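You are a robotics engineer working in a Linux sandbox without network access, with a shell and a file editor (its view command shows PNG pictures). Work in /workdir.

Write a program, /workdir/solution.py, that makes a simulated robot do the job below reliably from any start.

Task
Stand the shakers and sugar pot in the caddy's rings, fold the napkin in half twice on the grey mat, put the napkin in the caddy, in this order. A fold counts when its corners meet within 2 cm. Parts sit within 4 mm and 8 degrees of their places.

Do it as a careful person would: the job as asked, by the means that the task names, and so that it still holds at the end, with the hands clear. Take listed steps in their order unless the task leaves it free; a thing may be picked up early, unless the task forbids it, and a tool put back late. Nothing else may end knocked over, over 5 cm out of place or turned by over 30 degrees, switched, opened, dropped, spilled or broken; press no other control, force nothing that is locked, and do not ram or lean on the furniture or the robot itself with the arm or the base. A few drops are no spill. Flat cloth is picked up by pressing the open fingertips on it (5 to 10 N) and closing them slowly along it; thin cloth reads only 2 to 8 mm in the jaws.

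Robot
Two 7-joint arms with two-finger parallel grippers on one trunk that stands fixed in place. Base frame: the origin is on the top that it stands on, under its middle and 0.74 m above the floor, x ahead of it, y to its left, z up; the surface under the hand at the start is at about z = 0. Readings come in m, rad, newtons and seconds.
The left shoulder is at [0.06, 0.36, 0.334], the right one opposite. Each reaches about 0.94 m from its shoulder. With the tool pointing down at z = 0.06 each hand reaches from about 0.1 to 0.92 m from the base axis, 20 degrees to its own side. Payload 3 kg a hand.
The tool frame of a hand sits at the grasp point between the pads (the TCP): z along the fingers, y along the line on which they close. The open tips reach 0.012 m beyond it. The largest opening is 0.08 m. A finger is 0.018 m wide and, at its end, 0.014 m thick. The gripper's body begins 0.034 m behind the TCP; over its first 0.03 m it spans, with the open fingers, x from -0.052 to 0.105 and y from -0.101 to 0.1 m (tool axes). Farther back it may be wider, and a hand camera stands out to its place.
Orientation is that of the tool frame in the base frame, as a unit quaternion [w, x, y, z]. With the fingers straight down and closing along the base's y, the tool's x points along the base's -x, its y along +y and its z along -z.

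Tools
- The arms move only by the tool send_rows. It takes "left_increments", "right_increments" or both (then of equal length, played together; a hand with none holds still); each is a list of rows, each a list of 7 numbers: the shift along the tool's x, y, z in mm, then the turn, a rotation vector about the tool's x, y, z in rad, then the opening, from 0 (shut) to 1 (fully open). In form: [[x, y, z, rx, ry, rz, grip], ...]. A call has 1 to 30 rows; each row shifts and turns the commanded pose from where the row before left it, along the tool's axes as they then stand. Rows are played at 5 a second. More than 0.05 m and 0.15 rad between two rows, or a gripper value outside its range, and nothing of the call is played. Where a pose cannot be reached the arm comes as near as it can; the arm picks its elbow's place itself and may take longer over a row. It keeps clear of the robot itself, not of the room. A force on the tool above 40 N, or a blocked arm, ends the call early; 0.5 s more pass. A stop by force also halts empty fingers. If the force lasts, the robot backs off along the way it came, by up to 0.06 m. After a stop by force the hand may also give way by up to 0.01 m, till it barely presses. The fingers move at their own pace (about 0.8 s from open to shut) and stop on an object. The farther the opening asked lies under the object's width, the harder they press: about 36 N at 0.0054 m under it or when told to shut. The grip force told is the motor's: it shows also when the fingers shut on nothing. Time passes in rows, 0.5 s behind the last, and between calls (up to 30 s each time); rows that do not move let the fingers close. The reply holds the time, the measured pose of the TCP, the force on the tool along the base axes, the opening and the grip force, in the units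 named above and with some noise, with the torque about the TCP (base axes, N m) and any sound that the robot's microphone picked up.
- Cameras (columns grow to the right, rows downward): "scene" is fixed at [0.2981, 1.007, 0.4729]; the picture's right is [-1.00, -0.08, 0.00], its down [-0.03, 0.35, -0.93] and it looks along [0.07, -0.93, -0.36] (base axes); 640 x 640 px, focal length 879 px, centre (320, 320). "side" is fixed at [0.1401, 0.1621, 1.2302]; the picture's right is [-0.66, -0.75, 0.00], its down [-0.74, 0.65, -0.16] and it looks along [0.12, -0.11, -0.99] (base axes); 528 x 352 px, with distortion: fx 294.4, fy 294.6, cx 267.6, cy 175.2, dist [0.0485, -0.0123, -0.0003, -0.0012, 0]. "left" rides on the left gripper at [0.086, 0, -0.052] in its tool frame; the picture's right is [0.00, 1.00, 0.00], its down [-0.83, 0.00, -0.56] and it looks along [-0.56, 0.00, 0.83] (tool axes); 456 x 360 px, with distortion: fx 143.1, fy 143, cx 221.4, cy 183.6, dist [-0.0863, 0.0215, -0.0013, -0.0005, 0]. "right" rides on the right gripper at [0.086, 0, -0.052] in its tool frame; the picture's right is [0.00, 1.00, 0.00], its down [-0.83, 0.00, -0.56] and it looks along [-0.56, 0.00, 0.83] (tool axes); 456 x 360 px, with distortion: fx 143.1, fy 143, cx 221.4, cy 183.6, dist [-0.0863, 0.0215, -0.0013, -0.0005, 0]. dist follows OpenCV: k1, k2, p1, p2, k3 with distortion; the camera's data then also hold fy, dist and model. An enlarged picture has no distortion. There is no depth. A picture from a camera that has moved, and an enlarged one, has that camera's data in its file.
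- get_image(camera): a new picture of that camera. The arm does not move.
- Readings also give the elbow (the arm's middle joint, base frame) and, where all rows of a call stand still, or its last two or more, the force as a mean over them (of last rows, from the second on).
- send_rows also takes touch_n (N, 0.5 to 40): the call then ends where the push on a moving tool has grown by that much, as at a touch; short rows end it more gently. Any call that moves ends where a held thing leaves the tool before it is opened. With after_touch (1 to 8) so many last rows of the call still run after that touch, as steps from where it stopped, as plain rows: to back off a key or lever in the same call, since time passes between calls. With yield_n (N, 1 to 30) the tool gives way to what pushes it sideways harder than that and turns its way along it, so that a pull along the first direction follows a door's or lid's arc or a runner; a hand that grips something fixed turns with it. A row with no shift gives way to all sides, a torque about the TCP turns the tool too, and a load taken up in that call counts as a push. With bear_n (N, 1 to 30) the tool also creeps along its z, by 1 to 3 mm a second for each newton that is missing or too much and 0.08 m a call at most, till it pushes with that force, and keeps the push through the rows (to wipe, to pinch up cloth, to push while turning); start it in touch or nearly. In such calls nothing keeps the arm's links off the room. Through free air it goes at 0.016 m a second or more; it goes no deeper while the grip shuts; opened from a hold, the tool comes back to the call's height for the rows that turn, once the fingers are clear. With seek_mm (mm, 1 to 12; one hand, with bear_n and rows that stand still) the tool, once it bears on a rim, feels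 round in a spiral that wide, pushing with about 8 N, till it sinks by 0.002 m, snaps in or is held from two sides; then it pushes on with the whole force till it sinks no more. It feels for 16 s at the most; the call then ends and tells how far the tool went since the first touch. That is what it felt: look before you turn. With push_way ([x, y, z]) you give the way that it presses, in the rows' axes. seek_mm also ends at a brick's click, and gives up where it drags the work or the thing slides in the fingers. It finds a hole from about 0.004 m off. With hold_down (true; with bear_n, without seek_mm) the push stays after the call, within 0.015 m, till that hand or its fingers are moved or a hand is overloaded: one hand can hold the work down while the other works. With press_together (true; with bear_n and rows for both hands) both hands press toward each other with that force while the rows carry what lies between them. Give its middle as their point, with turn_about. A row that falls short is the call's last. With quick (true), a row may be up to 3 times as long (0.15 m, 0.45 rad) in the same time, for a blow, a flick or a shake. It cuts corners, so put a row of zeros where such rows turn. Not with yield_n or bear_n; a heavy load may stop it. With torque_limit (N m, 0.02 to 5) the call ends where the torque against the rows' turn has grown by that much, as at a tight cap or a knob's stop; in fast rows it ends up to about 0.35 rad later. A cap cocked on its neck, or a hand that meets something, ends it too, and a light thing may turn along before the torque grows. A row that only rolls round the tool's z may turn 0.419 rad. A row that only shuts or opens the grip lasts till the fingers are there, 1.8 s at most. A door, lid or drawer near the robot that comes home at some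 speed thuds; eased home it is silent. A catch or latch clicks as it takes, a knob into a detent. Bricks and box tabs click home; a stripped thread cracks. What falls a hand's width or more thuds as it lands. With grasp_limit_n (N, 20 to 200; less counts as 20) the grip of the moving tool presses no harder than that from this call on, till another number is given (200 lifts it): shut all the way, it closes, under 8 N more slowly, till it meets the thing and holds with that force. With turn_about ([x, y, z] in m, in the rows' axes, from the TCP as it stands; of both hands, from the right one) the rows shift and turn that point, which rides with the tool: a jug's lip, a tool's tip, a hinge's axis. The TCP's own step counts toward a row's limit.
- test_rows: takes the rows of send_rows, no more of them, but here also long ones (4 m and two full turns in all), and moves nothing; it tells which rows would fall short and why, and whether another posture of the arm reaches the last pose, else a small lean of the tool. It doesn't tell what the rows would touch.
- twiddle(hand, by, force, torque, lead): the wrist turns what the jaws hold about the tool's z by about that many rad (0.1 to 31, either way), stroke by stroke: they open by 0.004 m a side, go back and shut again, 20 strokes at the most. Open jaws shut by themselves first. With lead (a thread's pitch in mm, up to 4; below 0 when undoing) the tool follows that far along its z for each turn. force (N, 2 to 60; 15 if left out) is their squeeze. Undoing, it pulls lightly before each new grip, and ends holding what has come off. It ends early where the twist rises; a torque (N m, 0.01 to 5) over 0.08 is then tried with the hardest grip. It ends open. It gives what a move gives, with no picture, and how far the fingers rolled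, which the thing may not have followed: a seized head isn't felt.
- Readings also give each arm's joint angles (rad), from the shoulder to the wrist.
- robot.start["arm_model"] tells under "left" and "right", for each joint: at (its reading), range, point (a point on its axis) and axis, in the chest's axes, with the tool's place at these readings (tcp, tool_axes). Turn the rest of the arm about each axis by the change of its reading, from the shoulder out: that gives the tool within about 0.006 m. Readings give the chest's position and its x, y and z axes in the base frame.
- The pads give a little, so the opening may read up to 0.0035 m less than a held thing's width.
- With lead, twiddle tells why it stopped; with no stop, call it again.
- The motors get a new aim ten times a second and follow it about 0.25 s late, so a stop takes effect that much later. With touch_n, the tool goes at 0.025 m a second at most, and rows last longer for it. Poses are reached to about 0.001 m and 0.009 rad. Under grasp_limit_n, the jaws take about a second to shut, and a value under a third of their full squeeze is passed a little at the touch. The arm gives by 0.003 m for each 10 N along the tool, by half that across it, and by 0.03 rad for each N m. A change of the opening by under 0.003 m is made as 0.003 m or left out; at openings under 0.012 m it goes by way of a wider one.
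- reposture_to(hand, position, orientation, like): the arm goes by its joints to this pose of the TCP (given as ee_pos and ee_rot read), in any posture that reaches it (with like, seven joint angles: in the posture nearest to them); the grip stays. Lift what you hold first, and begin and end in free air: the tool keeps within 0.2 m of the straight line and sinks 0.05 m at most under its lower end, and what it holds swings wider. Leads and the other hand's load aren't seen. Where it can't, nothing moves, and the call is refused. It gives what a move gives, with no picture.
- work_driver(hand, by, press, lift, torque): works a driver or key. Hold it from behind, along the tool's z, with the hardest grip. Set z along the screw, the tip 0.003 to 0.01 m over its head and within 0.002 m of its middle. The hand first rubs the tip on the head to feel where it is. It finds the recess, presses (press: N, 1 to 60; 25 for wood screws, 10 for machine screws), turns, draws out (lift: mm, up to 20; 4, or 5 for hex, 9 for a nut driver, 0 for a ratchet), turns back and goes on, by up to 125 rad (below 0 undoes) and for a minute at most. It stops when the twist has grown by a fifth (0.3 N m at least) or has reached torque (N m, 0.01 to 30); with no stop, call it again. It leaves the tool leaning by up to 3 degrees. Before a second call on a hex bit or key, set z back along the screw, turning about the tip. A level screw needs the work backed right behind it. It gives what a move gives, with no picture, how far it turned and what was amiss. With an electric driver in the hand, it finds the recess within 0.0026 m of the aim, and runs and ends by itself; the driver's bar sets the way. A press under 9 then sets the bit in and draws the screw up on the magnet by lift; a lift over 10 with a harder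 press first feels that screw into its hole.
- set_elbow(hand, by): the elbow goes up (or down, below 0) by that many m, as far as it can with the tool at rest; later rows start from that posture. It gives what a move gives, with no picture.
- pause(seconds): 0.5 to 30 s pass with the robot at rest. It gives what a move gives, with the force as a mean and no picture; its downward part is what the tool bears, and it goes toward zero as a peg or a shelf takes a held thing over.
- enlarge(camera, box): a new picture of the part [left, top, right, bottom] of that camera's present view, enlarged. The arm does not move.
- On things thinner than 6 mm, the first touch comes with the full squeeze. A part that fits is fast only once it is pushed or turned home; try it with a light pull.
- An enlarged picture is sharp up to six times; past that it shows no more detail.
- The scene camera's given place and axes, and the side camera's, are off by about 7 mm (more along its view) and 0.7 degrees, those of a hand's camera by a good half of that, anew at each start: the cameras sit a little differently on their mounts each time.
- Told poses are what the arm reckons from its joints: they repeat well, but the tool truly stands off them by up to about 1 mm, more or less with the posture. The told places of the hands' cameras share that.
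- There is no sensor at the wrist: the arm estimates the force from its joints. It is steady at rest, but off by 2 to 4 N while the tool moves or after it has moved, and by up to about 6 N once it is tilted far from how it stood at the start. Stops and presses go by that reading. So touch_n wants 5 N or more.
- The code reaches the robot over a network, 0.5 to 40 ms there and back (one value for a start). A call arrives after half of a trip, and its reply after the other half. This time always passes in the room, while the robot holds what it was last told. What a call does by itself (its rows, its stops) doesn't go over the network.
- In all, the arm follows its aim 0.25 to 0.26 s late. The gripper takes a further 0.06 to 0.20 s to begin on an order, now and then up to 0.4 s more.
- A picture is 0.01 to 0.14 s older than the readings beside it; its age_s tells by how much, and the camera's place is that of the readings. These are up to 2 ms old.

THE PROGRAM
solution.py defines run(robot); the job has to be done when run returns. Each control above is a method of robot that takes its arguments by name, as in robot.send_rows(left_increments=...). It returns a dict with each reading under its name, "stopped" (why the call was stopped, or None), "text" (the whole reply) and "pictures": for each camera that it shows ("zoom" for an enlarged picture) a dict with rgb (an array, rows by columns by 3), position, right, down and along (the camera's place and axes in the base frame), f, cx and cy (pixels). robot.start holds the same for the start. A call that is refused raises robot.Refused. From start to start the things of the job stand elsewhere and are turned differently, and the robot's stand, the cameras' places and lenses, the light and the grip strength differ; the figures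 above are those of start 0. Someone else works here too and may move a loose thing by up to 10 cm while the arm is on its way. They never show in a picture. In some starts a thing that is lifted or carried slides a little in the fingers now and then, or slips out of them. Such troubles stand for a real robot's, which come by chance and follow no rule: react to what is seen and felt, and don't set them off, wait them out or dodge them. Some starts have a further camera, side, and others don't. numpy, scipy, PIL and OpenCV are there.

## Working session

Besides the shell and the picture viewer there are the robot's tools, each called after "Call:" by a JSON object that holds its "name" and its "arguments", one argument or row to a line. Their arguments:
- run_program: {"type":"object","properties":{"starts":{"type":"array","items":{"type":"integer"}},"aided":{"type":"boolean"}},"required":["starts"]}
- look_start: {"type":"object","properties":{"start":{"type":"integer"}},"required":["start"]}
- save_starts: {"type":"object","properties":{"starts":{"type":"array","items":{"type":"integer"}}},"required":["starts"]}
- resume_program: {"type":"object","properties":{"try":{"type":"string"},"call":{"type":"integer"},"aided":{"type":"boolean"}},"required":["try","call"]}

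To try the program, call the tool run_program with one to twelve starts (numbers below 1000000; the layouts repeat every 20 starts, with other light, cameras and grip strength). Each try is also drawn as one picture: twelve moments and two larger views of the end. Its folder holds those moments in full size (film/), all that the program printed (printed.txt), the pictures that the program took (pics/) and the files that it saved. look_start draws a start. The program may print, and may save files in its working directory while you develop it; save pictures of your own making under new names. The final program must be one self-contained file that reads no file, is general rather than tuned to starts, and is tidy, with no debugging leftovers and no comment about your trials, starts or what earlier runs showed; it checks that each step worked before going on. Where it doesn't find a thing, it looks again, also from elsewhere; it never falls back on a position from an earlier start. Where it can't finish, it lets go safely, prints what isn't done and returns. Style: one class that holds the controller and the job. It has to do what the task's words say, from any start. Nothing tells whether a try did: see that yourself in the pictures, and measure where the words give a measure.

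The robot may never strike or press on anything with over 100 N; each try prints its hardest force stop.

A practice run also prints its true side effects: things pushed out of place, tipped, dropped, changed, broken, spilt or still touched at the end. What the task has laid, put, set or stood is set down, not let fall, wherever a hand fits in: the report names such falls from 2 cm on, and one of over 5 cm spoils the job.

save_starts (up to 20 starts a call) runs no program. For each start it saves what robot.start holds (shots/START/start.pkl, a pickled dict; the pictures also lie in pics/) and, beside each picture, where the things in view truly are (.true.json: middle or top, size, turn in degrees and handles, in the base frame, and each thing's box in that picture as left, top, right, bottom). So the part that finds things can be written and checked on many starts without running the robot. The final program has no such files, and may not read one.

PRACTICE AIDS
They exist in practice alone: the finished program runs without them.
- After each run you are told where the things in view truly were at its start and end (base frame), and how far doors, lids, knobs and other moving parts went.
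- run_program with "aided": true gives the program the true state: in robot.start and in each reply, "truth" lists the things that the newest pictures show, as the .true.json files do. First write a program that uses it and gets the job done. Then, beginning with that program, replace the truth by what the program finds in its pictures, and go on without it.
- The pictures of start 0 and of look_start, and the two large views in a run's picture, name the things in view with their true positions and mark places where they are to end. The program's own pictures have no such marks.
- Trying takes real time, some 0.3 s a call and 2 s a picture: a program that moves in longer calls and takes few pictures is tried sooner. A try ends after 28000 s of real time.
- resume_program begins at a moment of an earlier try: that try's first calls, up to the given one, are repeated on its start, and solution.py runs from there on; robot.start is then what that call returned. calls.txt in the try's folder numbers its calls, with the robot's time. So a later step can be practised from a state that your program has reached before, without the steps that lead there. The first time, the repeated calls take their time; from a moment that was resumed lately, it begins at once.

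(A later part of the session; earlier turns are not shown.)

```bash
cd /workdir; cat src/80_napkin.py; cat dev.py e.py mk.sh lg.sh
```

```text
    # ------------------------------------------------------------ handling cloth

    def on_mat(self, ahead, from_left):
        """The place on the mat that lies so far ahead of its middle and so far in from its left edge."""
        return in_frame(self.mat, (ahead, self.mat[4] / 2 - from_left))

    def lane(self, far):
        """The middle of the napkin's width where it is laid out, far in from the mat's left edge."""
        return self.on_mat(max(0.04, 0.412 - self.mat[0]), far)

    def cloth_in(self, view, z):
        return outline_of(view, hide_caddy(view, cloth_mask(view), self.caddy), z)

    def see_napkin(self):
        """The outline of the whole napkin, from above."""
        self.park("left")
        centres = [self.on_mat(-0.1, -0.1), self.on_mat(0.02, 0.2), self.caddy[:2], self.on_mat(-0.05, -0.25),
                   self.on_mat(0.02, 0.38)]
        for centre in centres if self.napkin is None else [self.napkin] + centres:
            for half in (0.27, 0.33):
                stand = np.clip(centre, self.on_mat(-0.03, 0.33), [self.on_mat(0.1, 0.0)[0], self.caddy[1]])
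                view = self.look_from_above("right", centre, half, stand - centre + [0.05, 0.0], top=0.02)
                z = LAYER * (1 + self.folds)
                outline = self.cloth_in(view, z)
                if outline is None or area_of(outline) < 0.08 * NAPKIN ** 2:
                    break
                pixels, centre = project(view, at(outline, z)), outline.mean(0)
                if pixels.min() > 3 and np.all(pixels.max(0) < np.array(view["rgb"].shape[1::-1]) - 4):
                    self.napkin = centre
                    trueK(self, "seen%d" % self.folds, False)
                    return outline
        raise RuntimeError("the napkin wasn't found")

    def edge_grip(self, hand, corner, way, backs):
        """A grip beside a corner, on the edge that leaves it anticlockwise (way 1) or clockwise (-1); None if none.

        The back of the hand faces along that edge (back 1) or the other way (-1).
        """
        along, inward = turned(corner.inward, -way * np.pi / 4), turned(corner.inward, way * np.pi / 4)
        place = corner.point + MARGIN * along + FLAP * inward
        position = at(place - inward * PINCH_OPENING / 2, 0.016)
        if length(position[:2] - self.shoulder[hand][:2]) < 0.37:
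            return None
        for pitch in (0.0, 0.25, -0.2):
            for back in backs:
                rotation = pointing_down(heading(back * along), pitch)
                points = position + rotation.apply(hand_points(PINCH_OPENING))
                if self.reaches(hand, position, rotation) and clearance(points, self.posts(None), self.fence()) > 0.003:
                    return Grip(place, inward, rotation)
        return None

    def pinch(self, grips, layers, opening=PINCH_OPENING, edge=True):
        """Press the open fingertips on the cloth and close them slowly along it.

        At an edge the inner fingertip stays on the cloth while the outer one comes in over the mat.
        """
        slides = {hand: edge * opening / 2 * at(grip.inward, 0.0) for hand, grip in grips.items()}
        starts = {hand: at(grip.place, TIP_HEIGHT + LAYER * layers) - slides[hand] for hand, grip in grips.items()}
        rotations = {hand: leaning(grip.rotation, edge * 0.02 * layers, -grip.inward) for hand, grip in grips.items()}
        if len(grips) == 2:
            self.settle_at("right", at(starts["right"], 0.18), rotations["right"], opening)
        for hand in list(grips)[:1]:
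            self.travel(hand, at(starts[hand], 0.1), rotations[hand], opening, 0.13)
        self.move({hand: [(starts[hand] + z * UP,) for z in (0.04, 0.02, 0.008, 0.004, 0.002)] for hand in grips})
        self.held = list(grips)
        for rests in (3, 0, 0):
            left = {hand: min(1.0, self.width(hand) / opening) for hand in grips}
            parts = np.linspace(0, 1, 2 + int(max(left.values()) * opening / 0.0065))[1:]
            if self.attempt(self.move, {
                    hand: [(None,)] * rests + [(self.position(hand) + part * left[hand] * slides[hand], None,
                                                (1 - part) * left[hand] * opening) for part in parts] for hand in grips},
                    bear_n=7 if edge else 8, grasp_limit_n=200):
                break
        self.move({hand: [(self.position(hand) + z * UP,) for z in (0.006, 0.014)] for hand in grips})
        print("pinch", [(self.position(hand), self.width(hand)) for hand in grips])
        self.check_hold()

    def holds_cloth(self, hand):
        return self.opening[hand] == 0 and self.width(hand) > 0.0006

    def check_hold(self):
        if not all(self.holds_cloth(hand) for hand in self.held):
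            raise RuntimeError("the napkin isn't in the fingers")

    def carry(self, grips, stations, step=0.015):
        """Take the hands through stations: how far inward of their grips, and how high."""
        self.move({hand: [(at(grip.place + inward * grip.inward, z), grip.rotation) for inward, z in stations]
                   for hand, grip in grips.items()}, step)
        self.check_hold()

    def release(self, onward, floor):
        """Open the fingers, and with the rear one stroke the pinched flap onward, flat on what lies floor high."""
        stroke = [(0.0, 0.005, 0.008), (0.0, 0.005, 0.024)] + [(0.02, 0.005, 0.06)] * 3
        stroke += [(0.02 + 0.024 * part, 0.002, 0.06 - 0.046 * part) for part in np.arange(1, 7) / 6]
        stroke += [(0.044, z, 0.014) for z in (0.002, 0.012, 0.04)]
        self.move({hand: [(at(self.position(hand)[:2] + far * onward, TIP_HEIGHT + floor + z), None, opening)
                          for far, z, opening in stroke] for hand in self.held}, 0.03)
        self.leave_napkin()

    def leave_napkin(self):
        """Lift the hands from the cloth; the left one backs out from under the right arm as it rises."""
        hands, self.held = self.held, []
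        self.move({hand: [(at(self.position(hand)[:2] + [0.0, aside], z),)]
                   for hand, aside, z in (("left", 0.12, 0.17), ("right", 0.0, 0.2)) if hand in hands})

    # ------------------------------------------------------------ spreading the napkin

    def novelty(self, point):
        return -0.35 * sum(length(point - place) < 0.04 for place in self.tried)

    def drag_onto_mat(self, corners):
        """Pull the napkin by one corner across the mat."""
        goal = self.on_mat(0.12, 0.4)
        for corner in sorted(corners, key=lambda c: c.inward @ unit(goal - c.point) - c.merit - self.novelty(c.point)):
            for hand, way in ((hand, way) for hand in HANDS[::-1] for way in (1, -1)):
                grip = self.edge_grip(hand, corner, way, (1, -1))
                if grip:
                    end = goal if hand == "right" else self.on_mat(0.02, 0.3)
                    self.tried.append(corner.point)
                    self.park(OTHER[hand])
                    self.pinch({hand: grip}, 1)
                    onward = unit(end - grip.place)
                    yaw = yaw_of(grip.rotation) + wrap(2 * (heading(onward) - heading(grip.inward))) / 2
                    if not self.reaches(hand, at(end, 0.02), pointing_down(yaw)):
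                        yaw = yaw_of(grip.rotation)
                    self.move({hand: [(at(grip.place + 0.03 * onward, 0.06),),
                                      (at(end - 0.03 * onward, 0.05), pointing_down(yaw)), (at(end, 0.019),)]}, 0.03)
                    self.napkin, self.tried = end - 0.2 * onward, []
                    self.release(onward, LAYER)
                    return
        raise RuntimeError("no corner of the napkin can be reached")

    def corner_pair(self, corners, rim):
        """The two corners likeliest to be neighbours, and grips for both hands at them; None if there are none."""
        pairs = []
        for first in corners:
            for second in corners:
                span = length(second.point - first.point)
                way = 1 if (second.index - first.index) % rim < rim / 2 else -1
                if 0.23 < span < NAPKIN + 0.035 and unit(second.point - first.point) @ unit([1.0, -1.0]) > -0.35:
                    grips = {"left": self.edge_grip("left", first, way, (1,)),
                             "right": self.edge_grip("right", second, -way, (-1,))}
                    merit = sum(corner.merit + self.novelty(corner.point) for corner in (first, second))
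                    if all(grips.values()):
                        pairs.append((merit + 3 * min(span, NAPKIN), (first, second), grips))
        return max(pairs, key=lambda pair: pair[0])[1:] if pairs else None

    def swing(self, stations, *arguments, **options):
        """Take both hands through stations: their middle, height, span from left to right hand, and lean apart."""
        def pose(side, middle, z, span, lean):
            rotation = None if lean is None else leaning(pointing_down(heading(span)), lean * (0.85 - 0.15 * side),
                                                         -side * left_of(span))
            return at(middle + side * span / 2, z), rotation

        self.move({hand: [pose(side, *station) for station in stations] for hand, side in zip(HANDS, (-1, 1))},
                  *arguments, **options)
        self.check_hold()

    def hang(self, grips):
        """Lift the napkin by two pinched corners and pull it taut over the mat's left edge. Returns the hands' span."""
        across, start = direction(self.mat[2]), self.lane(0.02)
        span = grips["right"].place - grips["left"].place
        middle, width = grips["left"].place + span / 2, min(length(span), NAPKIN - 0.045) - 0.003
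        aside = middle + [0.0, max(0.0, start[1] - 0.07 - grips["left"].place[1])]
        self.swing([(middle, 0.05, span, None), (aside, 0.18, span, None),
                    ((aside + start) / 2, 0.28, width * unit(unit(span) + across), 0.2),
                    (start, 0.37, width * across, 0.35)], 0.035)
        self.swing([(start, 0.37, (NAPKIN - 0.02) * across, None)], touch_n=5)
        span = (length(self.position("right") - self.position("left")) - 0.004) * across
        print("span", span, [self.reading[hand + "_ft_force"] for hand in HANDS])
        return span

    def lay_out(self, span):
        """Lay the hanging napkin out over the mat from left to right, and let go."""
        end = min(0.335, self.lane(0.0)[1] - self.shoulder["right"][1] - 0.01)
        self.swing([(self.lane(far), z, span, lean) for far, z, lean in
                    ((0.0, 0.35, 0.35), (0.03, 0.315, 0.35), (0.11, 0.27, 0.35), (0.24, 0.12, 0.15),
                     (end - 0.025, 0.05, 0.0), (end, 0.019, 0.0))], 0.03)
        self.napkin = self.lane(0.2)
        self.tried = [self.lane(end + FLAP) + side * span / 2 for side in (-1, 1)]
        self.release(-left_of(unit(span)), LAYER)

    # ------------------------------------------------------------ folding

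    def corners_near(self, expected):
        """The ends of the napkin's free edge, each as the hand on its side sees it; None if they don't lie well."""
        along, found = unit(expected[1] - expected[0]), []
        for hand, place, side in zip(HANDS, expected, (-1, 1)):
            outline = self.cloth_in(self.look(hand, place, 0.11), LAYER)
            if outline is None:
                return None
            corners = [corner for corner in corners_of(outline) if length(corner.point - place) < 0.06]
            point = corner_toward(outline, side * along - left_of(along))
            print("free", hand, (place * 1000).round(), (point * 1000).round(), [((c.point * 1000).round(), round(c.merit, 2)) for c in corners])
            if length(point - place) > 0.06 or max((corner.merit for corner in corners), default=0) < 0.2:
                return None
            found.append(point)
        trueK(self, "mid", False)
        return found if length(found[1] - found[0]) > 0.92 * length(expected[1] - expected[0]) else None

    def lay_edge(self, target):
        """Bring the held edge down, from the top of its arc, on the ends of the free edge, and let go."""
        ends, floor = edge_grips(target, -np.array(THROW[self.folds])), 2 * LAYER * (self.folds + 1)
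        self.carry(ends, ((-0.06, 0.09), (-0.015, 0.04), (0.0, TIP_HEIGHT + floor + 0.005)))
        trueK(self, "laid")
        self.folds += 1
        self.napkin = np.mean(target, 0) - NAPKIN / 4 * ends["left"].inward
        self.release(ends["left"].inward, floor)

    def fold_hanging(self, span):
        """Trail the hanging napkin's lower half onto the mat and lay the held edge back on the free one.

        Returns False, with the napkin hanging again, if its free corners don't lie well.
        """
        far = min(0.33, self.lane(0.0)[1] - self.shoulder["right"][1] + 0.02)
        self.swing([(self.lane(far - back), z, span, lean) for back, z, lean in
                    ((0.215, 0.36, 0.5), (0.0, 0.355, 0.5), (0.03, 0.315, 0.5), (0.13, 0.28, 0.45), (0.295, 0.2, 0.2),
                     (0.325, 0.115, 0.0), (0.28, 0.125, 0.0), (0.225, 0.11, 0.0))], 0.026)
        target = self.corners_near([self.lane(far - 0.105) + side * unit(span) * NAPKIN / 2 for side in (-1, 1)])
        if target is None:
            self.swing([(self.lane(0.04), 0.37, span, 0.35)], 0.03)
            return False
        self.lay_edge(target)
        return True

    def fold_once(self, outline):
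        """Bring the napkin a stage nearer to its first fold: onto the mat, spread out, or folded."""
        corners = corners_of(outline)
        share = area_of(outline) / NAPKIN ** 2
        print("open", round(share, 2), [((c.point * 1000).round().astype(int).tolist(), round(c.merit, 2)) for c in corners])
        pair = self.corner_pair(corners, len(outline)) if share > 0.33 else None
        if pair is None:
            return self.drag_onto_mat(corners)
        (first, second), grips = pair
        clean = (min(first.merit, second.merit) > 0.45 and length(second.point - first.point) > NAPKIN - 0.025
                 and grips["left"].inward[1] < -0.8)
        self.tried += [first.point, second.point]
        self.pinch(grips, 1 if clean else 2.5)
        span = self.hang(grips)
        if not (clean and (self.fold_hanging(span) or self.fold_hanging(span))):
            self.lay_out(span)

    def fold_again(self, corners):
        """Fold the far end of the halved napkin onto its near end, after drawing that away from the trunk."""
        grips = edge_grips(corners[[2, 1]], (FLAP, FLAP))
        self.pinch(grips, 2)
        trueK(self, "held")
        trail = np.clip(grips["right"].place[0] - 0.355, 0.19, 0.265)
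        height = np.interp(trail, (0.19, 0.245, 0.265), (0.205, 0.14, 0.11))
        self.carry(grips, ((0.0, 0.03), (0.0, height), (max(trail - 0.175, 0.03), 0.125), (trail - 0.12, 0.11)))
        near, inward = corners[[3, 0]], grips["right"].inward
        target = self.corners_near(near - ((near - grips["right"].place) @ inward - trail)[:, None] * inward)
        if target is None:
            raise RuntimeError("the near end of the napkin doesn't lie well")
        self.lay_edge(target)

    def put_in_caddy(self, corners):
        """Lift the folded napkin beside its last fold, trail it into the tray and draw the pinched pleat open."""
        grips = edge_grips(corners[[2, 1]], [STUB + STACK_OPENING / 2] * 2)
        half = length(grips["left"].place - grips["right"].place) / 2 + MARGIN
        ends = edge_grips([in_frame(self.caddy, (0.027, side * half - 0.004)) for side in (1, -1)], (0.0, 0.0))
        self.pinch(grips, 3, STACK_OPENING, edge=False)
        trueK(self, "held")
        self.carry(grips, ((0.0, 0.04), (0.0, 0.2)), 0.02)
        self.carry(ends, ((0.1, 0.2),), 0.025)
        self.carry(ends, ((0.11, 0.125), (0.065, 0.093), (0.02, 0.05), (-0.004, 0.04), (0.0, 0.024)), 0.012)
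        trueK(self, "laid")
        self.move({hand: [(None,)] * 4 + [(self.position(hand) - at(end.inward, 0.0) * part * 0.02, None,
                                           part * STACK_OPENING) for part in np.arange(1, 13) / 12]
                   for hand, end in ends.items()}, bear_n=7)
        self.move({hand: [(self.position(hand) + z * UP,) for z in (0.006, 0.06)] for hand in HANDS})
        self.napkin = self.caddy[:2]
        self.leave_napkin()

    def in_caddy(self, outline):
        """Whether an outline is that of the folded napkin, lying within the tray's walls."""
        box = bounding_box(outline)
        reach = np.abs(turned(outline - self.caddy[:2], -self.caddy[2])).max()
        print("tray", box, reach, area_of(outline) / NAPKIN ** 2)
        return reach < TRAY_HALF + 0.003 and area_of(outline) > max(0.14 * NAPKIN ** 2, 0.75 * box[3] * box[4])

    def serve_napkin(self):
        for _ in range(20):
            try:
                outline = self.see_napkin()
                if self.folds == 2 and self.in_caddy(outline):
                    return
                if self.folds and not is_folded(outline, self.folds):
                    self.folds = 0
                if self.folds == 0:
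                    self.fold_once(outline)
                else:
                    keep(self)
                    (self.fold_again, self.put_in_caddy)[self.folds - 1](quadrangle(outline))
            except RuntimeError as trouble:
                print(f"Trouble: {trouble}")
                raise
        raise RuntimeError("the napkin isn't folded and in the caddy")


# ================= dev harness
import pickle, time, builtins, traceback, sys
np.set_printoptions(precision=4, suppress=True, linewidth=220)
_LOG = None
_R = None
def print(*a):
    global _LOG
    if _LOG is None: _LOG = open('log.txt', 'w')
    builtins.print('[%d %.0fs]' % (_R.n, _R.t), *a, file=_LOG, flush=True)
def say(*a): builtins.print(*a)
class Proxy:
    def __init__(s, robot):
        global _R
        _R = s; s.r = robot; s.start = robot.start; s.Refused = robot.Refused; s.n = 0; s.t = 0; s.truth = robot.start.get('truth'); s.job = None
    def __getattr__(s, name):
        f = getattr(s.r, name)
        def call(**k):
            r = f(**k); s.n += 1; s.t = r.get('t', s.t)
            if r.get('truth'): s.truth = r['truth']
            if name != 'test_rows':
                extra = [l for l in r['text'].split('\n') if l and not l.startswith(('left_', 'right_', 'chest', 't:', 'left joints', 'right joints', 'stops so far', 'zoom', 'picture'))]
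                if extra and name not in ('enlarge', 'get_image'): print('   >>', sys._getframe(2).f_code.co_name, ' | '.join(extra)[:230])
            elif 'fall short' in r['text']: print('   test', r['text'][:110])
            for cam, p in r.get('pictures', {}).items():
                j = s.job
                pickle.dump({**p, 'truth': r.get('truth'), 'hand': k.get('camera'), 'mount': j.mount.get(k.get('camera'), np.zeros(6)), 'mat': j.mat, 'caddy': j.caddy,
                             'poses': {h: (j.position(h), j.rotation(h).as_matrix(), j.width(h)) for h in HANDS}}, open('p%03d.pkl' % s.n, 'wb'))
                print('   pic', k.get('camera'), sys._getframe(2).f_code.co_name)
            return r
        return call
def begin(robot, state=None):
    """state: folder of an earlier try, when resuming"""
    P = Proxy(robot)
    if state:
        st = pickle.load(open(state + '/state.pkl', 'rb')); P.start = pickle.load(open(state + '/start.pkl', 'rb'))
    job = CaddyJob(P); P.job = job
    if state:
        job.__dict__.update(st); job.reading = P.pause(seconds=0.5)
        job.opening = {h: (job.width(h) if job.width(h) > 0.008 else 0.0) for h in HANDS}
    pickle.dump({k: v for k, v in P.start.items()}, open('start.pkl', 'wb'))
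    return job
def keep(job):
    pickle.dump({k: v for k, v in job.__dict__.items() if k not in ('robot', 'reading', 'opening', 'lens')}, open('state.pkl', 'wb')); print('KEEP')
def guarded(f):
    def run(robot):
        try: f(robot)
        except Exception:
            print(traceback.format_exc()); say('EXC', traceback.format_exc()[-300:])
    return run
def trueK(job, tag, look=True):
    T = _R.r.get_image(camera='side').get('truth') if look else _R.truth
    if look: _R.n += 1
    for t in T or []:
        if t['name'] == 'napkin':
            K = np.array(t['own_corners']); g = [round(length(K[i] - K[j]) * 1000) for i, j in ((0,1),(2,3),(0,3),(1,2),(0,2),(1,3))]
            print('K', tag, (K * 1000).round().astype(int).tolist(), 'open', t['lies_open'], 'top', t['top_z'], 'gaps', g); return K
def skip_things(job):
    job.find_workplace(); job.locate_caddy(); job.filled = {0, 1, 2}
def snap(job, point, half, cam='scene'):
    v = make_view(_R.start['pictures'][cam]); c = project(v, np.array(point, float)); r = v['f'] * half / length(point - v['eye'])
    size = np.array(v['rgb'].shape[1::-1]); box = np.r_[np.clip(c - r, 0, size - 20), np.clip(c + r, 20, size)]
    job.robot.enlarge(camera=cam, box=box.astype(int).tolist())
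def between(job): return (job.position('left') + job.position('right')) / 2
def variant(first):
    import os
    return max(int(d[:3]) for d in os.listdir('/workdir/runs') if d[:3].isdigit() and os.path.exists('/workdir/runs/' + d + '/calls.txt')) + 1 - first
@guarded
def run(robot):
    job=begin(robot); skip_things(job); job.serve_napkin()
cd /workdir; cat src/[0-8]*.py dev.py e.py > solution.py; python3 -c "import ast;ast.parse(open('solution.py').read())"; python3 -m pyflakes solution.py 2>/dev/null | grep -v "imported but\|redefinition" | head
# lg.sh run [from] [n]
grep -v "   pic \|changed by as much as was asked\|   cand" /workdir/runs/$1/log.txt | tail -n +${2:-1} | sed "s/Thing(kind=//g; s/place=array//g; s/np.float64//g; s/floor=//g" | cut -c1-${4:-210} | head -${3:-40}
```

```bash
cd /workdir; cat src/70_stand.py | sed -n 1,250p
```

```text
    # ------------------------------------------------------------ the shakers and the pot

    def locate_caddy(self):
        for centre in ((0.42, 0.1), (0.42, 0.28), (0.42, -0.08)):
            view = self.look_from_above("right", np.array(centre), 0.36)
            rough = find_caddy(view)
            if rough is None:
                continue
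            caddy, match = fit_caddy(self.look("right", in_frame(rough, (-0.03, 0.0)), 0.17, CADDY_TOP), rough, 0.01, 0.05)
            if match > 0.58:
                self.caddy = caddy
                return
        raise RuntimeError("the caddy wasn't found")

    def ring_place(self, ring):
        return in_frame(self.caddy, RINGS[ring][1])

    def seated(self, ring):
        return Thing(RINGS[ring][0], self.ring_place(ring), None, CADDY_FLOOR)

    def fence(self):
        """How far ahead the hands may go: little beyond the mat and the caddy."""
        return max(rectangle(self.mat)[:, 0].max(), self.caddy[0] + TRAY_HALF) + 0.05

    def survey(self):
        """Find the shakers and the pot that aren't in the rings yet."""
        wanted = [kind for ring, (kind, _, _) in enumerate(RINGS) if ring not in self.filled]
        views = []
        for hand, centre, shift in SURVEY_POSES:
            self.park(OTHER[hand])
            views.append(self.look_from_above(hand, np.array(centre), 0.25, shift, pitch=0.45, top=THING_TOP))
            if len(views) > 1:
                self.loose = find_things(views, wanted, [self.ring_place(ring) for ring in self.filled])
                if len(self.loose) == len(wanted):
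                    return

    def posts(self, taken):
        """What a hand must keep clear of: the robot's own parts, the caddy and the things but for one."""
        posts = [(0.0, 0.0, 0.08, 0.0, 0.14)]
        posts += [(*self.ring_place(ring), bore + RING_WALL, 0.0, CADDY_TOP) for ring, (_, _, bore) in enumerate(RINGS)]
        rim = rectangle((*self.caddy, *[2 * TRAY_HALF - 0.01] * 2))
        posts += [(*point, 0.007, 0.0, CADDY_TOP) for a, b in zip(rim, np.roll(rim, 1, 0))
                  for point in np.linspace(a, b, 14, endpoint=False)]
        for x, y, z in self.shoulder.values():
            posts += [(x, y, 0.075, 0.0, z), (x, y, 0.13, z - 0.07, z + 0.1)]
        for thing in self.loose + [self.seated(ring) for ring in self.filled]:
            radius = THINGS[thing.kind]["radius"]
            if thing is not taken and thing.yaw is None:
                posts.append((*thing.place, radius, 0.0, THING_TOP + thing.floor))
            elif thing is not taken:
                posts += [(*thing.place + k * direction(thing.yaw), radius, 0.0, 2 * radius) for k in (-0.035, 0.0, 0.01)]
        return posts

    def hand_yaws(self, hand, position, pitch, opening, posts, yaws=None):
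        """Those of some yaws with which a hand can go to a place along its fingers, as (merit, yaw)."""
        points, fence, options = hand_points(opening), self.fence(), []
        for yaw in np.arange(24) * np.pi / 12 if yaws is None else yaws:
            rotation = pointing_down(yaw, pitch)
            if all(self.reaches(hand, backed_off(position, rotation, back), rotation) for back in (0, 0.1)):
                passed = [backed_off(position, rotation, back) + rotation.apply(points) for back in (0, 0.03, 0.06, 0.1)]
                room = clearance(np.concatenate(passed), posts, fence)
                if room > 0.002:
                    turn = abs(wrap(yaw - self.bearing(hand, position)))
                    options.append((min(room, 0.012) + 0.1 * min(room, 0.04) - 0.0012 * turn, yaw))
        return options

    def side_spot(self):
        return self.mat[:2] + [0.03, 0.1]

    def goals(self, hand, thing, pitch, yaw, posts):
        """Where a thing, taken with this pitch and yaw, can be put next, as (merit, thing as put, tool rotation).

        A standing thing goes into a ring. A fallen one is stood up on the mat if it is held steeply enough,
        else laid there so that it can be.
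        """
        opening = 2 * THINGS[thing.kind]["radius"] + 0.014
        if thing.yaw is None:
            ends = [(-0.002 * ring, self.seated(ring), pitch) for ring in range(len(RINGS))
                    if RINGS[ring][0] == thing.kind and ring not in self.filled]
        else:
            upright = Thing(thing.kind, self.side_spot(), None, 0.0)
            ends = [(0.05, upright, pitch - np.pi / 2) if pitch == STEEP else (0.0, upright._replace(yaw=0.0), pitch)]
        goals = []
        for bonus, put, last_pitch in ends:
            for merit, last_yaw in self.hand_yaws(hand, hold_point(put), last_pitch, opening, posts):
                if put.yaw is not None:
                    put = put._replace(yaw=thing.yaw + last_yaw - yaw)
                    merit += 0.01 * np.sin(put.yaw)
                goals.append((merit + bonus, put, pointing_down(last_yaw, last_pitch)))
        return sorted(goals, key=lambda goal: -goal[0])[:2]

    def carrying_way(self, hand, thing, taking, goal, posts):
        """The lowest way, to above a goal, on which hand and load pass over the napkin and clear all else."""
        grasp, shape = hold_point(thing), THINGS[thing.kind]
        load = [girdle(thing, UP, shape["radius"], z, np.arange(8) * np.pi / 4)[0] for z in (0.0, 0.035, 0.07)]
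        points = np.r_[hand_points(2 * shape["radius"]), taking.inv().apply(np.concatenate(load) - grasp)]
        for height in max(grasp[2], goal[0][2] - CADDY_FLOOR) + np.array([0.048, 0.07, 0.095]):
            for short in (0.0, 0.09):
                way = self.route(hand, (grasp, taking), (goal[0] - [short, 0.0, 0.0], goal[1]), height)[:3]
                way += [(at(goal[0], height), goal[1])] * bool(short)
                if clearance(swept(points, way), posts, self.fence()) > 0.006:
                    return way
        return None

    def plan_transfer(self, thing):
        """A hand, its rotation, its way and the thing as put down, for moving a thing; None if there are none."""
        posts, grasp, plans = self.posts(thing), hold_point(thing), []
        opening = 2 * THINGS[thing.kind]["radius"] + 0.026
        if thing.yaw is None:
            grips = [(pitch, None) for pitch in (0.0, 0.2, -0.2, -0.4, -0.6)]
        else:
            grips = [(pitch, [yaw]) for pitch in (0.0, 0.3, 0.6, -0.2) for yaw in (thing.yaw, thing.yaw + np.pi)]
            grips.append((STEEP, [thing.yaw]))
        for hand in HANDS:
            for pitch, yaws in grips:
                options = self.hand_yaws(hand, grasp, pitch, opening, posts, yaws)
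                for gain, put, setting in self.goals(hand, thing, pitch, options[0][1], posts) if options else ():
                    plans += [(merit + gain - 0.006 * abs(pitch), hand, pointing_down(yaw, pitch), put, setting)
                              for merit, yaw in options]
        for _, hand, taking, put, setting in sorted(plans, key=lambda plan: -plan[0])[:60]:
            goal = (hold_point(put), setting)
            way = self.carrying_way(hand, thing, taking, goal, posts)
            if way:
                self.park(OTHER[hand])
                coming = self.route(hand, self.pose(hand), (backed_off(grasp, taking), taking), CLEAR_HEIGHT)
                if self.feasible({hand: coming + [(grasp,)] + way + [goal, (backed_off(*goal),)]}):
                    return hand, taking, way, put
        return None

    def inspect(self, hand, thing, rotation):
        """The thing's pose as seen from where the hand is about to take it."""
        self.travel(hand, backed_off(hold_point(thing), rotation), rotation, 2 * THINGS[thing.kind]["radius"] + 0.026)
        seen, edges, band = fit_thing([self.look(hand, thing.place, 0.07, THING_TOP)], thing, 0.045, ANY_YAW)
        print("inspect", seen, edges, band)
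        if edges[0] < 0.56 or edges[0] + band[0] < 0.72:
            raise RuntimeError(f"the {thing.kind} isn't where it was")
        return seen

    def take_thing(self, hand, thing, rotation):
        grasp, diameter = hold_point(thing), 2 * THINGS[thing.kind]["radius"]
        if thing.yaw is not None:
            rotation = Rotation.from_euler("z", wrap(2 * (thing.yaw - yaw_of(rotation))) / 2) * rotation
            grasp = grasp + 0.002 * UP
        self.move({hand: [(backed_off(grasp, rotation, 0.05), rotation)]})
        if self.move({hand: [(grasp,)]}, touch_n=9) and length(self.position(hand) - grasp) > 0.012:
            raise RuntimeError(f"the hand met something on its way to the {thing.kind}")
        self.set_opening({hand: 0.0}, grasp_limit_n=40)
        if abs(self.width(hand) - diameter) > 0.007:
            raise RuntimeError(f"the {thing.kind} wasn't caught")
        self.held = [hand]

    def let_go(self, hand):
        self.set_opening({hand: min(FULL_OPENING, self.width(hand) + 0.016)})
        self.held = []
        self.move({hand: [(backed_off(*self.pose(hand), 0.05),), (backed_off(*self.pose(hand)),)]}, 0.025)

    def put_in_ring(self, hand, ring):
        kind, height = RINGS[ring][0], hold_point(self.seated(ring))[2]
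        self.check_caddy(hand, 0.005)
        self.move({hand: [(at(self.ring_place(ring), height + CADDY_TOP + 0.006),)]}, 0.02)
        self.lower(hand, height - 0.008)
        if self.position(hand)[2] > height + 0.013:
            self.move({hand: [(None,)] * 2}, bear_n=8, seek_mm=7)
        elif self.position(hand)[2] > height + 0.003:
            self.lower(hand, height - 0.004, 10)
        print("depth", self.position(hand)[2] - height)
        if self.position(hand)[2] > height + 0.013:
            raise RuntimeError(f"the {kind} didn't go into its ring")
        self.let_go(hand)
        if not self.check_caddy(hand, 0.005) or not self.ring_holds(hand, ring):
            self.caddy = None
            raise RuntimeError(f"the {kind} doesn't stand in its ring")
        self.filled.add(ring)

    def check_caddy(self, hand, reach):
        """Refine the caddy's pose from where the hand is; whether it is seen there."""
        view = self.look(hand, in_frame(self.caddy, (-0.11, 0.0)), np.array([0.08, 0.13]), CADDY_TOP)
        caddy, match = fit_caddy(view, self.caddy, reach, 0.016)
        print("caddy", caddy, match)
        if match > 0.56:
            self.caddy = caddy
        return match > 0.56

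    def ring_holds(self, hand, ring):
        thing = self.seated(ring)
        seen, edges, _ = fit_thing([self.look(hand, thing.place, 0.05, THING_TOP)], thing, 0.008)
        print("seated", seen.place - thing.place, edges)
        return edges[0] > 0.6 and length(seen.place - thing.place) < 0.005

    def move_one_thing(self):
        """Take the next loose thing a stage further: onto its foot, or into a ring."""
        for thing in sorted(self.loose, key=lambda thing: (length(thing.place - self.side_spot()) > 0.08,
                                                           thing.kind, -thing.place[0])):
            plan = self.plan_transfer(thing)
            if plan:
                break
        else:
            raise RuntimeError("no way to take the shakers or the pot was found")
        hand, taking, way, put = plan
        print("plan", thing, hand, round(yaw_of(taking), 2), way[0][0][2].round(3), len(way), put)
        seen = self.inspect(hand, thing, taking)
        self.loose = [seen if other is thing else other for other in self.loose]
        if (length(seen.place - thing.place) > 0.01 or (seen.yaw is None) != (thing.yaw is None)
                or (seen.yaw is not None and abs(wrap(seen.yaw - thing.yaw)) > 0.3)):
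            return
        self.take_thing(hand, seen, taking)
        self.loose = [other for other in self.loose if other is not seen]
        self.move({hand: [(at(self.position(hand), way[0][0][2]),), *way[1:], (hold_point(put) + 0.04 * UP,)]}, 0.022)
        if put.floor:
            self.put_in_ring(hand, min(range(len(RINGS)), key=lambda ring: length(self.ring_place(ring) - put.place)))
        else:
            self.lower(hand, hold_point(put)[2] - 0.01)
            self.let_go(hand)
            self.loose.append(put)

    def stand_things(self):
        troubles = 0
        for _ in range(30):
            try:
                if self.caddy is None:
                    self.locate_caddy()
                if len(self.filled) == len(RINGS):
                    return
                if not self.loose:
                    self.survey()
                self.move_one_thing()
            except RuntimeError as trouble:
                print(trouble)
                troubles += 1
                self.loose = []
                self.withdraw()
                if troubles > 6:
                    break
        raise RuntimeError("the shakers and the pot aren't all in their rings")

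    def withdraw(self):
        """After a trouble: set down what is still held, on the mat if that can be reached, and lift the hands."""
        hands, self.held = self.held, []
        for hand in (hand for hand in hands if self.width(hand) > 0.02):
            spot = self.side_spot()
            self.attempt(self.move, {hand: [(backed_off(*self.pose(hand), 0.03),)]})
            self.attempt(self.travel, hand, at(spot, 0.1), self.rotation(hand), step=0.022)
            self.attempt(self.lower, hand, 0.012)
        for hand in HANDS:
            if self.position(hand)[2] < CLEAR_HEIGHT - 0.01:
                self.attempt(self.let_go, hand)
        for hand in sorted(HANDS, key=lambda hand: self.position(hand)[1] * (1 if hand == "right" else -1)):
            self.attempt(self.park, hand)
```

```bash
cd /workdir; for s in 2 5 16 7; do echo == $s; grep -n "free\|shape\|K held\|K seen1\|Trouble" runs/050_start$s/log.txt | tail -7 | cut -c1-260; done; cat pv.py nv.py ks.py lib.py
```

```text
== 2
28:[56 124s] free right [ 607. -239.] [ 617. -241.] [(array([ 611., -238.]), np.float64(0.53))]
32:[63 138s] K seen1 [[286, -262, 7], [618, -239, 14], [615, -248, 1], [290, -262, 1]] open 0.5 top 0.015 gaps [333, 325, 7, 16, 329, 329]
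33:[63 138s] shape 1 [[286, -259], [619, -246], [620, -87], [278, -114]] [ -2.  -8.   8. -23.] 1.046
36:[69 152s] K held [[289, -261, 11], [589, -240, 17], [591, -242, 18], [292, -261, 1]] open 0.47 top 0.029 gaps [301, 300, 10, 3, 303, 298]
38:[71 156s] free left [ 356. -114.] [ 320. -123.] [(array([ 324., -132.]), np.float64(0.6))]
40:[72 156s] free right [ 355. -259.] [ 330. -272.] [(array([ 340., -243.]), np.float64(0.1))]
41:[72 156s] Trouble: the near end of the napkin doesn't lie well
== 5
26:[55 125s] free left [ 273. -240.] [ 283. -250.] [(array([ 289., -249.]), np.float64(0.8))]
28:[56 125s] free right [ 608. -241.] [ 615. -243.] [(array([ 616., -241.]), np.float64(0.71))]
32:[63 140s] K seen1 [[281, -241, 15], [615, -244, 15], [618, -248, 1], [286, -244, 4]] open 0.51 top 0.015 gaps [334, 332, 12, 15, 337, 329]
33:[63 140s] shape 1 [[280, -245], [620, -250], [633, -87], [288, -80]] [ 4. -4. 11. -2.] 0.987
36:[69 155s] K held [[284, -241, 15], [592, -218, 28], [590, -237, 21], [289, -244, 3]] open 0.47 top 0.028 gaps [309, 302, 13, 20, 306, 305]
38:[71 159s] free left [366. -86.] [ 341. -112.] [(array([ 335., -117.]), np.float64(0.19))]
39:[71 159s] Trouble: the near end of the napkin doesn't lie well
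== 16
28:[56 126s] free right [ 607. -240.] [ 615. -243.] [(array([ 622., -242.]), np.float64(0.6))]
32:[63 142s] K seen1 [[282, -238, 14], [615, -245, 14], [618, -254, 1], [291, -240, 1]] open 0.51 top 0.016 gaps [333, 327, 16, 16, 337, 324]
33:[63 142s] shape 1 [[281, -242], [615, -254], [634, -90], [287, -76]] [-0. -3. 12. -2.] 0.992
36:[69 156s] K held [[286, -232, 14], [588, -239, 13], [592, -243, 2], [295, -235, 1]] open 0.47 top 0.027 gaps [302, 297, 16, 12, 306, 293]
38:[71 160s] free left [370. -86.] [342. -98.] [(array([ 339., -104.]), np.float64(0.2))]
40:[72 160s] free right [ 352. -250.] [ 342. -248.] [(array([ 342., -245.]), np.float64(0.85))]
42:[72 160s] Trouble: the near end of the napkin doesn't lie well
== 7
28:[55 120s] free right [ 606. -241.] [ 622. -246.] [(array([ 624., -246.]), np.float64(0.28))]
32:[62 134s] K seen1 [[290, -252, 20], [624, -248, 15], [618, -253, 3], [286, -243, 1]] open 0.51 top 0.02 gaps [334, 332, 21, 14, 328, 338]
33:[62 134s] shape 1 [[283, -255], [626, -253], [634, -92], [285, -94]] [ 8. -5. 14. -6.] 0.987
36:[69 150s] K held [[294, -255, 17], [597, -240, 23], [597, -241, 17], [290, -241, 1]] open 0.47 top 0.028 gaps [303, 307, 22, 6, 303, 308]
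38:[71 154s] free left [362. -98.] [325. -91.] [(array([338., -99.]), np.float64(0.55))]
40:[72 154s] free right [ 353. -259.] [ 337. -259.] [(array([ 342., -258.]), np.float64(0.97))]
43:[73 156s] Trouble: an arm fell short of its aim
from lib import *
# pv.py cols size run n n n ... (raw pictures; run may be repeated)
cols,size=int(sys.argv[1]),int(sys.argv[2]); ims=[]
for a in sys.argv[3:]:
    if 'start' in a: run=a; continue
    for n in (pics(run,a) if not a.isdigit() else [int(a)]):
        im=np.uint8(P(run,n)['rgb']); s=size/max(im.shape[:2]); im=cv2.resize(im,None,fx=s,fy=s,interpolation=cv2.INTER_AREA)
        cv2.putText(im,run[9:]+':%d'%n,(3,12),0,.45,(255,255,255)); ims.append(im)
save(ims,cols)
from lib import *
# nv.py cols cell run...: overview pictures of the napkin
cols,cell=int(sys.argv[1]),float(sys.argv[2]); ims=[]
for run in sys.argv[3:]:
    row=[]
    for n in pics(run,'look_from'):
        v=P(run,n); p=v['picture']
        if p['caddy'] is None or 'see_nap' not in p.get('by','see_nap'): continue
        m=p['mat']; row.append(show_nap(v,m[:2]+[-0.27,-0.28],m[:2]+[0.28,0.4],cell,label=run[9:]+':%d'%n))
    row=row[-cols:]; ims+=row+[row[0]*0]*(cols-len(row))
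save(ims,cols)
# ks.py run-prefix... : corner offsets (mm) from the lowest corner at each stage
import sys,glob,re,ast,numpy as np
for pre in sys.argv[1:]:
    for d in sorted(glob.glob(f'/workdir/runs/{pre}*'),key=lambda d:(d[:17],int(d.split('start')[1]))):
        L=open(d+'/log.txt').read().split('\n'); out=[]; S={}
        for l in L:
            m=re.search(r'K (seen\d) (\[\[.*\]\])',l)
            if m: S.setdefault(m.group(1),[]).append(np.array(ast.literal_eval(m.group(2))))
        f=lambda v:'(%3d%4d%3d)'%tuple(v)
        s='%-12s n%d'%(d[14:],len(S.get('seen0',[])))
        for K in S.get('seen1',[])[-1:]:
            o=np.argsort(K[:,0]); g=[]
            for a,b in (o[:2],o[2:]):
                if K[a,2]<K[b,2]: a,b=b,a
                g.append(K[a]-K[b]); 
                s+=' '+f(K[a]-K[b])
            order=[o[:2][np.argmin(K[o[:2],2])],o[:2][np.argmax(K[o[:2],2])],o[2:][np.argmax(K[o[2:],2])],o[2:][np.argmin(K[o[2:],2])]]
            if len(set(order))<4: order=list(o)
            for K2 in S.get('seen2',[])[-2:]:
                D=K2[:,None]-K2[None]
                s+=' |'+''.join(f(K2[i]-K2[order[0]]) for i in order[1:])+' %2d/%2d'%(np.linalg.norm(D[...,:2],axis=2).max(),np.linalg.norm(D,axis=2).max())
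        tr=[l for l in L if 'Trouble' in l]
        print(s, ' '.join(t.split('Trouble:')[0]+t.split('Trouble:')[1][:70] for t in tr[:3]))
import glob,pickle,time,sys,json
for f in sorted(glob.glob('/workdir/src/[0-4]*.py')): exec(compile(open(f).read(),f,'exec'))
np.set_printoptions(precision=2,suppress=True,linewidth=200)
M18=pickle.load(open('/workdir/mounts018.pkl','rb'))
def V18(s,n):
    d=f'runs/018_start{s}'; p=pickle.load(open(f'/workdir/{d}/{n}.pkl','rb')); return make_view(p,M18[d][p['hand']])
def top(v,lo,hi,cell,z=0.0): return np.uint8(np.nan_to_num(sample(v['rgb'],project(v,at(floor_grid(lo,hi,cell),z)))))
def save(ims,cols,name='/workdir/v/m.png'):
    h=max(i.shape[0] for i in ims); w=max(i.shape[1] for i in ims)
    T=[np.pad(i if i.ndim==3 else np.dstack([i]*3),((0,h-i.shape[0]),(0,w-i.shape[1]),(0,0))) for i in ims]
    while len(T)%cols: T.append(T[0]*0)
    cv2.imwrite(name,np.uint8(np.vstack([np.hstack(T[r:r+cols]) for r in range(0,len(T),cols)]))[...,::-1])
def P(run,n):
    p=pickle.load(open(f'/workdir/runs/{run}/p{n:03d}.pkl','rb')); return make_view(p,p['mount'])
def pics(run,tag=''):
    import re
    return [int(re.match(r'\[(\d+)',l).group(1)) for l in open(f'/workdir/runs/{run}/log.txt') if '   pic ' in l and tag in l]
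def show_nap(v,lo,hi,cell=0.0012,z=0.002,hide=True,label=''):
    m=cloth_mask(v)
    if hide and v['picture'].get('caddy') is not None: m=hide_caddy(v,m,v['picture']['caddy'])
    o=outline_of(v,m,z); im=top(v,lo,hi,cell,z).copy()
    px=lambda p:(int(round((p[1]-lo[1])/cell)),int(round((p[0]-lo[0])/cell)))
    if o is not None:
        for p in o[::4]: cv2.circle(im,px(p),0,(255,0,0),-1)
        for c in corners_of(o):
            cv2.line(im,px(c.point),px(c.point+0.02*c.inward),(0,0,255),1); cv2.putText(im,'%d'%(100*c.merit),px(c.point-0.012*c.inward+[0.005,-0.01]),0,.4,(0,255,255))
        label+=' %.2f'%(area_of(o)/NAPKIN**2)
    for t in v['picture'].get('truth') or []:
        if t['name']=='napkin':
            for k in t['own_corners']: cv2.circle(im,px(k),2,(255,0,255),-1)
    cv2.putText(im,label,(3,12),0,.45,(255,255,255)); return im
```

```bash
cd /workdir; python3 pv.py 4 400 050_start2 69 70 71 72 050_start5 63 70 71 050_start16 71 72 050_start7 71 72 2>&1 | tail -3; grep "   pic" runs/050_start2/log.txt | tail -5
```

```text
    p=pickle.load(open(f'/workdir/runs/{run}/p{n:03d}.pkl','rb')); return make_view(p,p['mount'])
                  ~~~~^^^^^^^^^^^^^^^^^^^^^^^^^^^^^^^^^^^^^^^^^^
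FileNotFoundError: [Errno 2] No such file or directory: '/workdir/runs/050_start2/p069.pkl'
[55 124s]    pic left corners_near
[56 124s]    pic right corners_near
[63 138s]    pic right look_from_above
[71 156s]    pic left corners_near
[72 156s]    pic right corners_near
```

```bash
cd /workdir; python3 pv.py 4 400 050_start2 63 71 72 050_start5 63 71 050_start16 63 71 72 050_start7 71 72 2>&1 | tail -3
```

```text
(no output)
```

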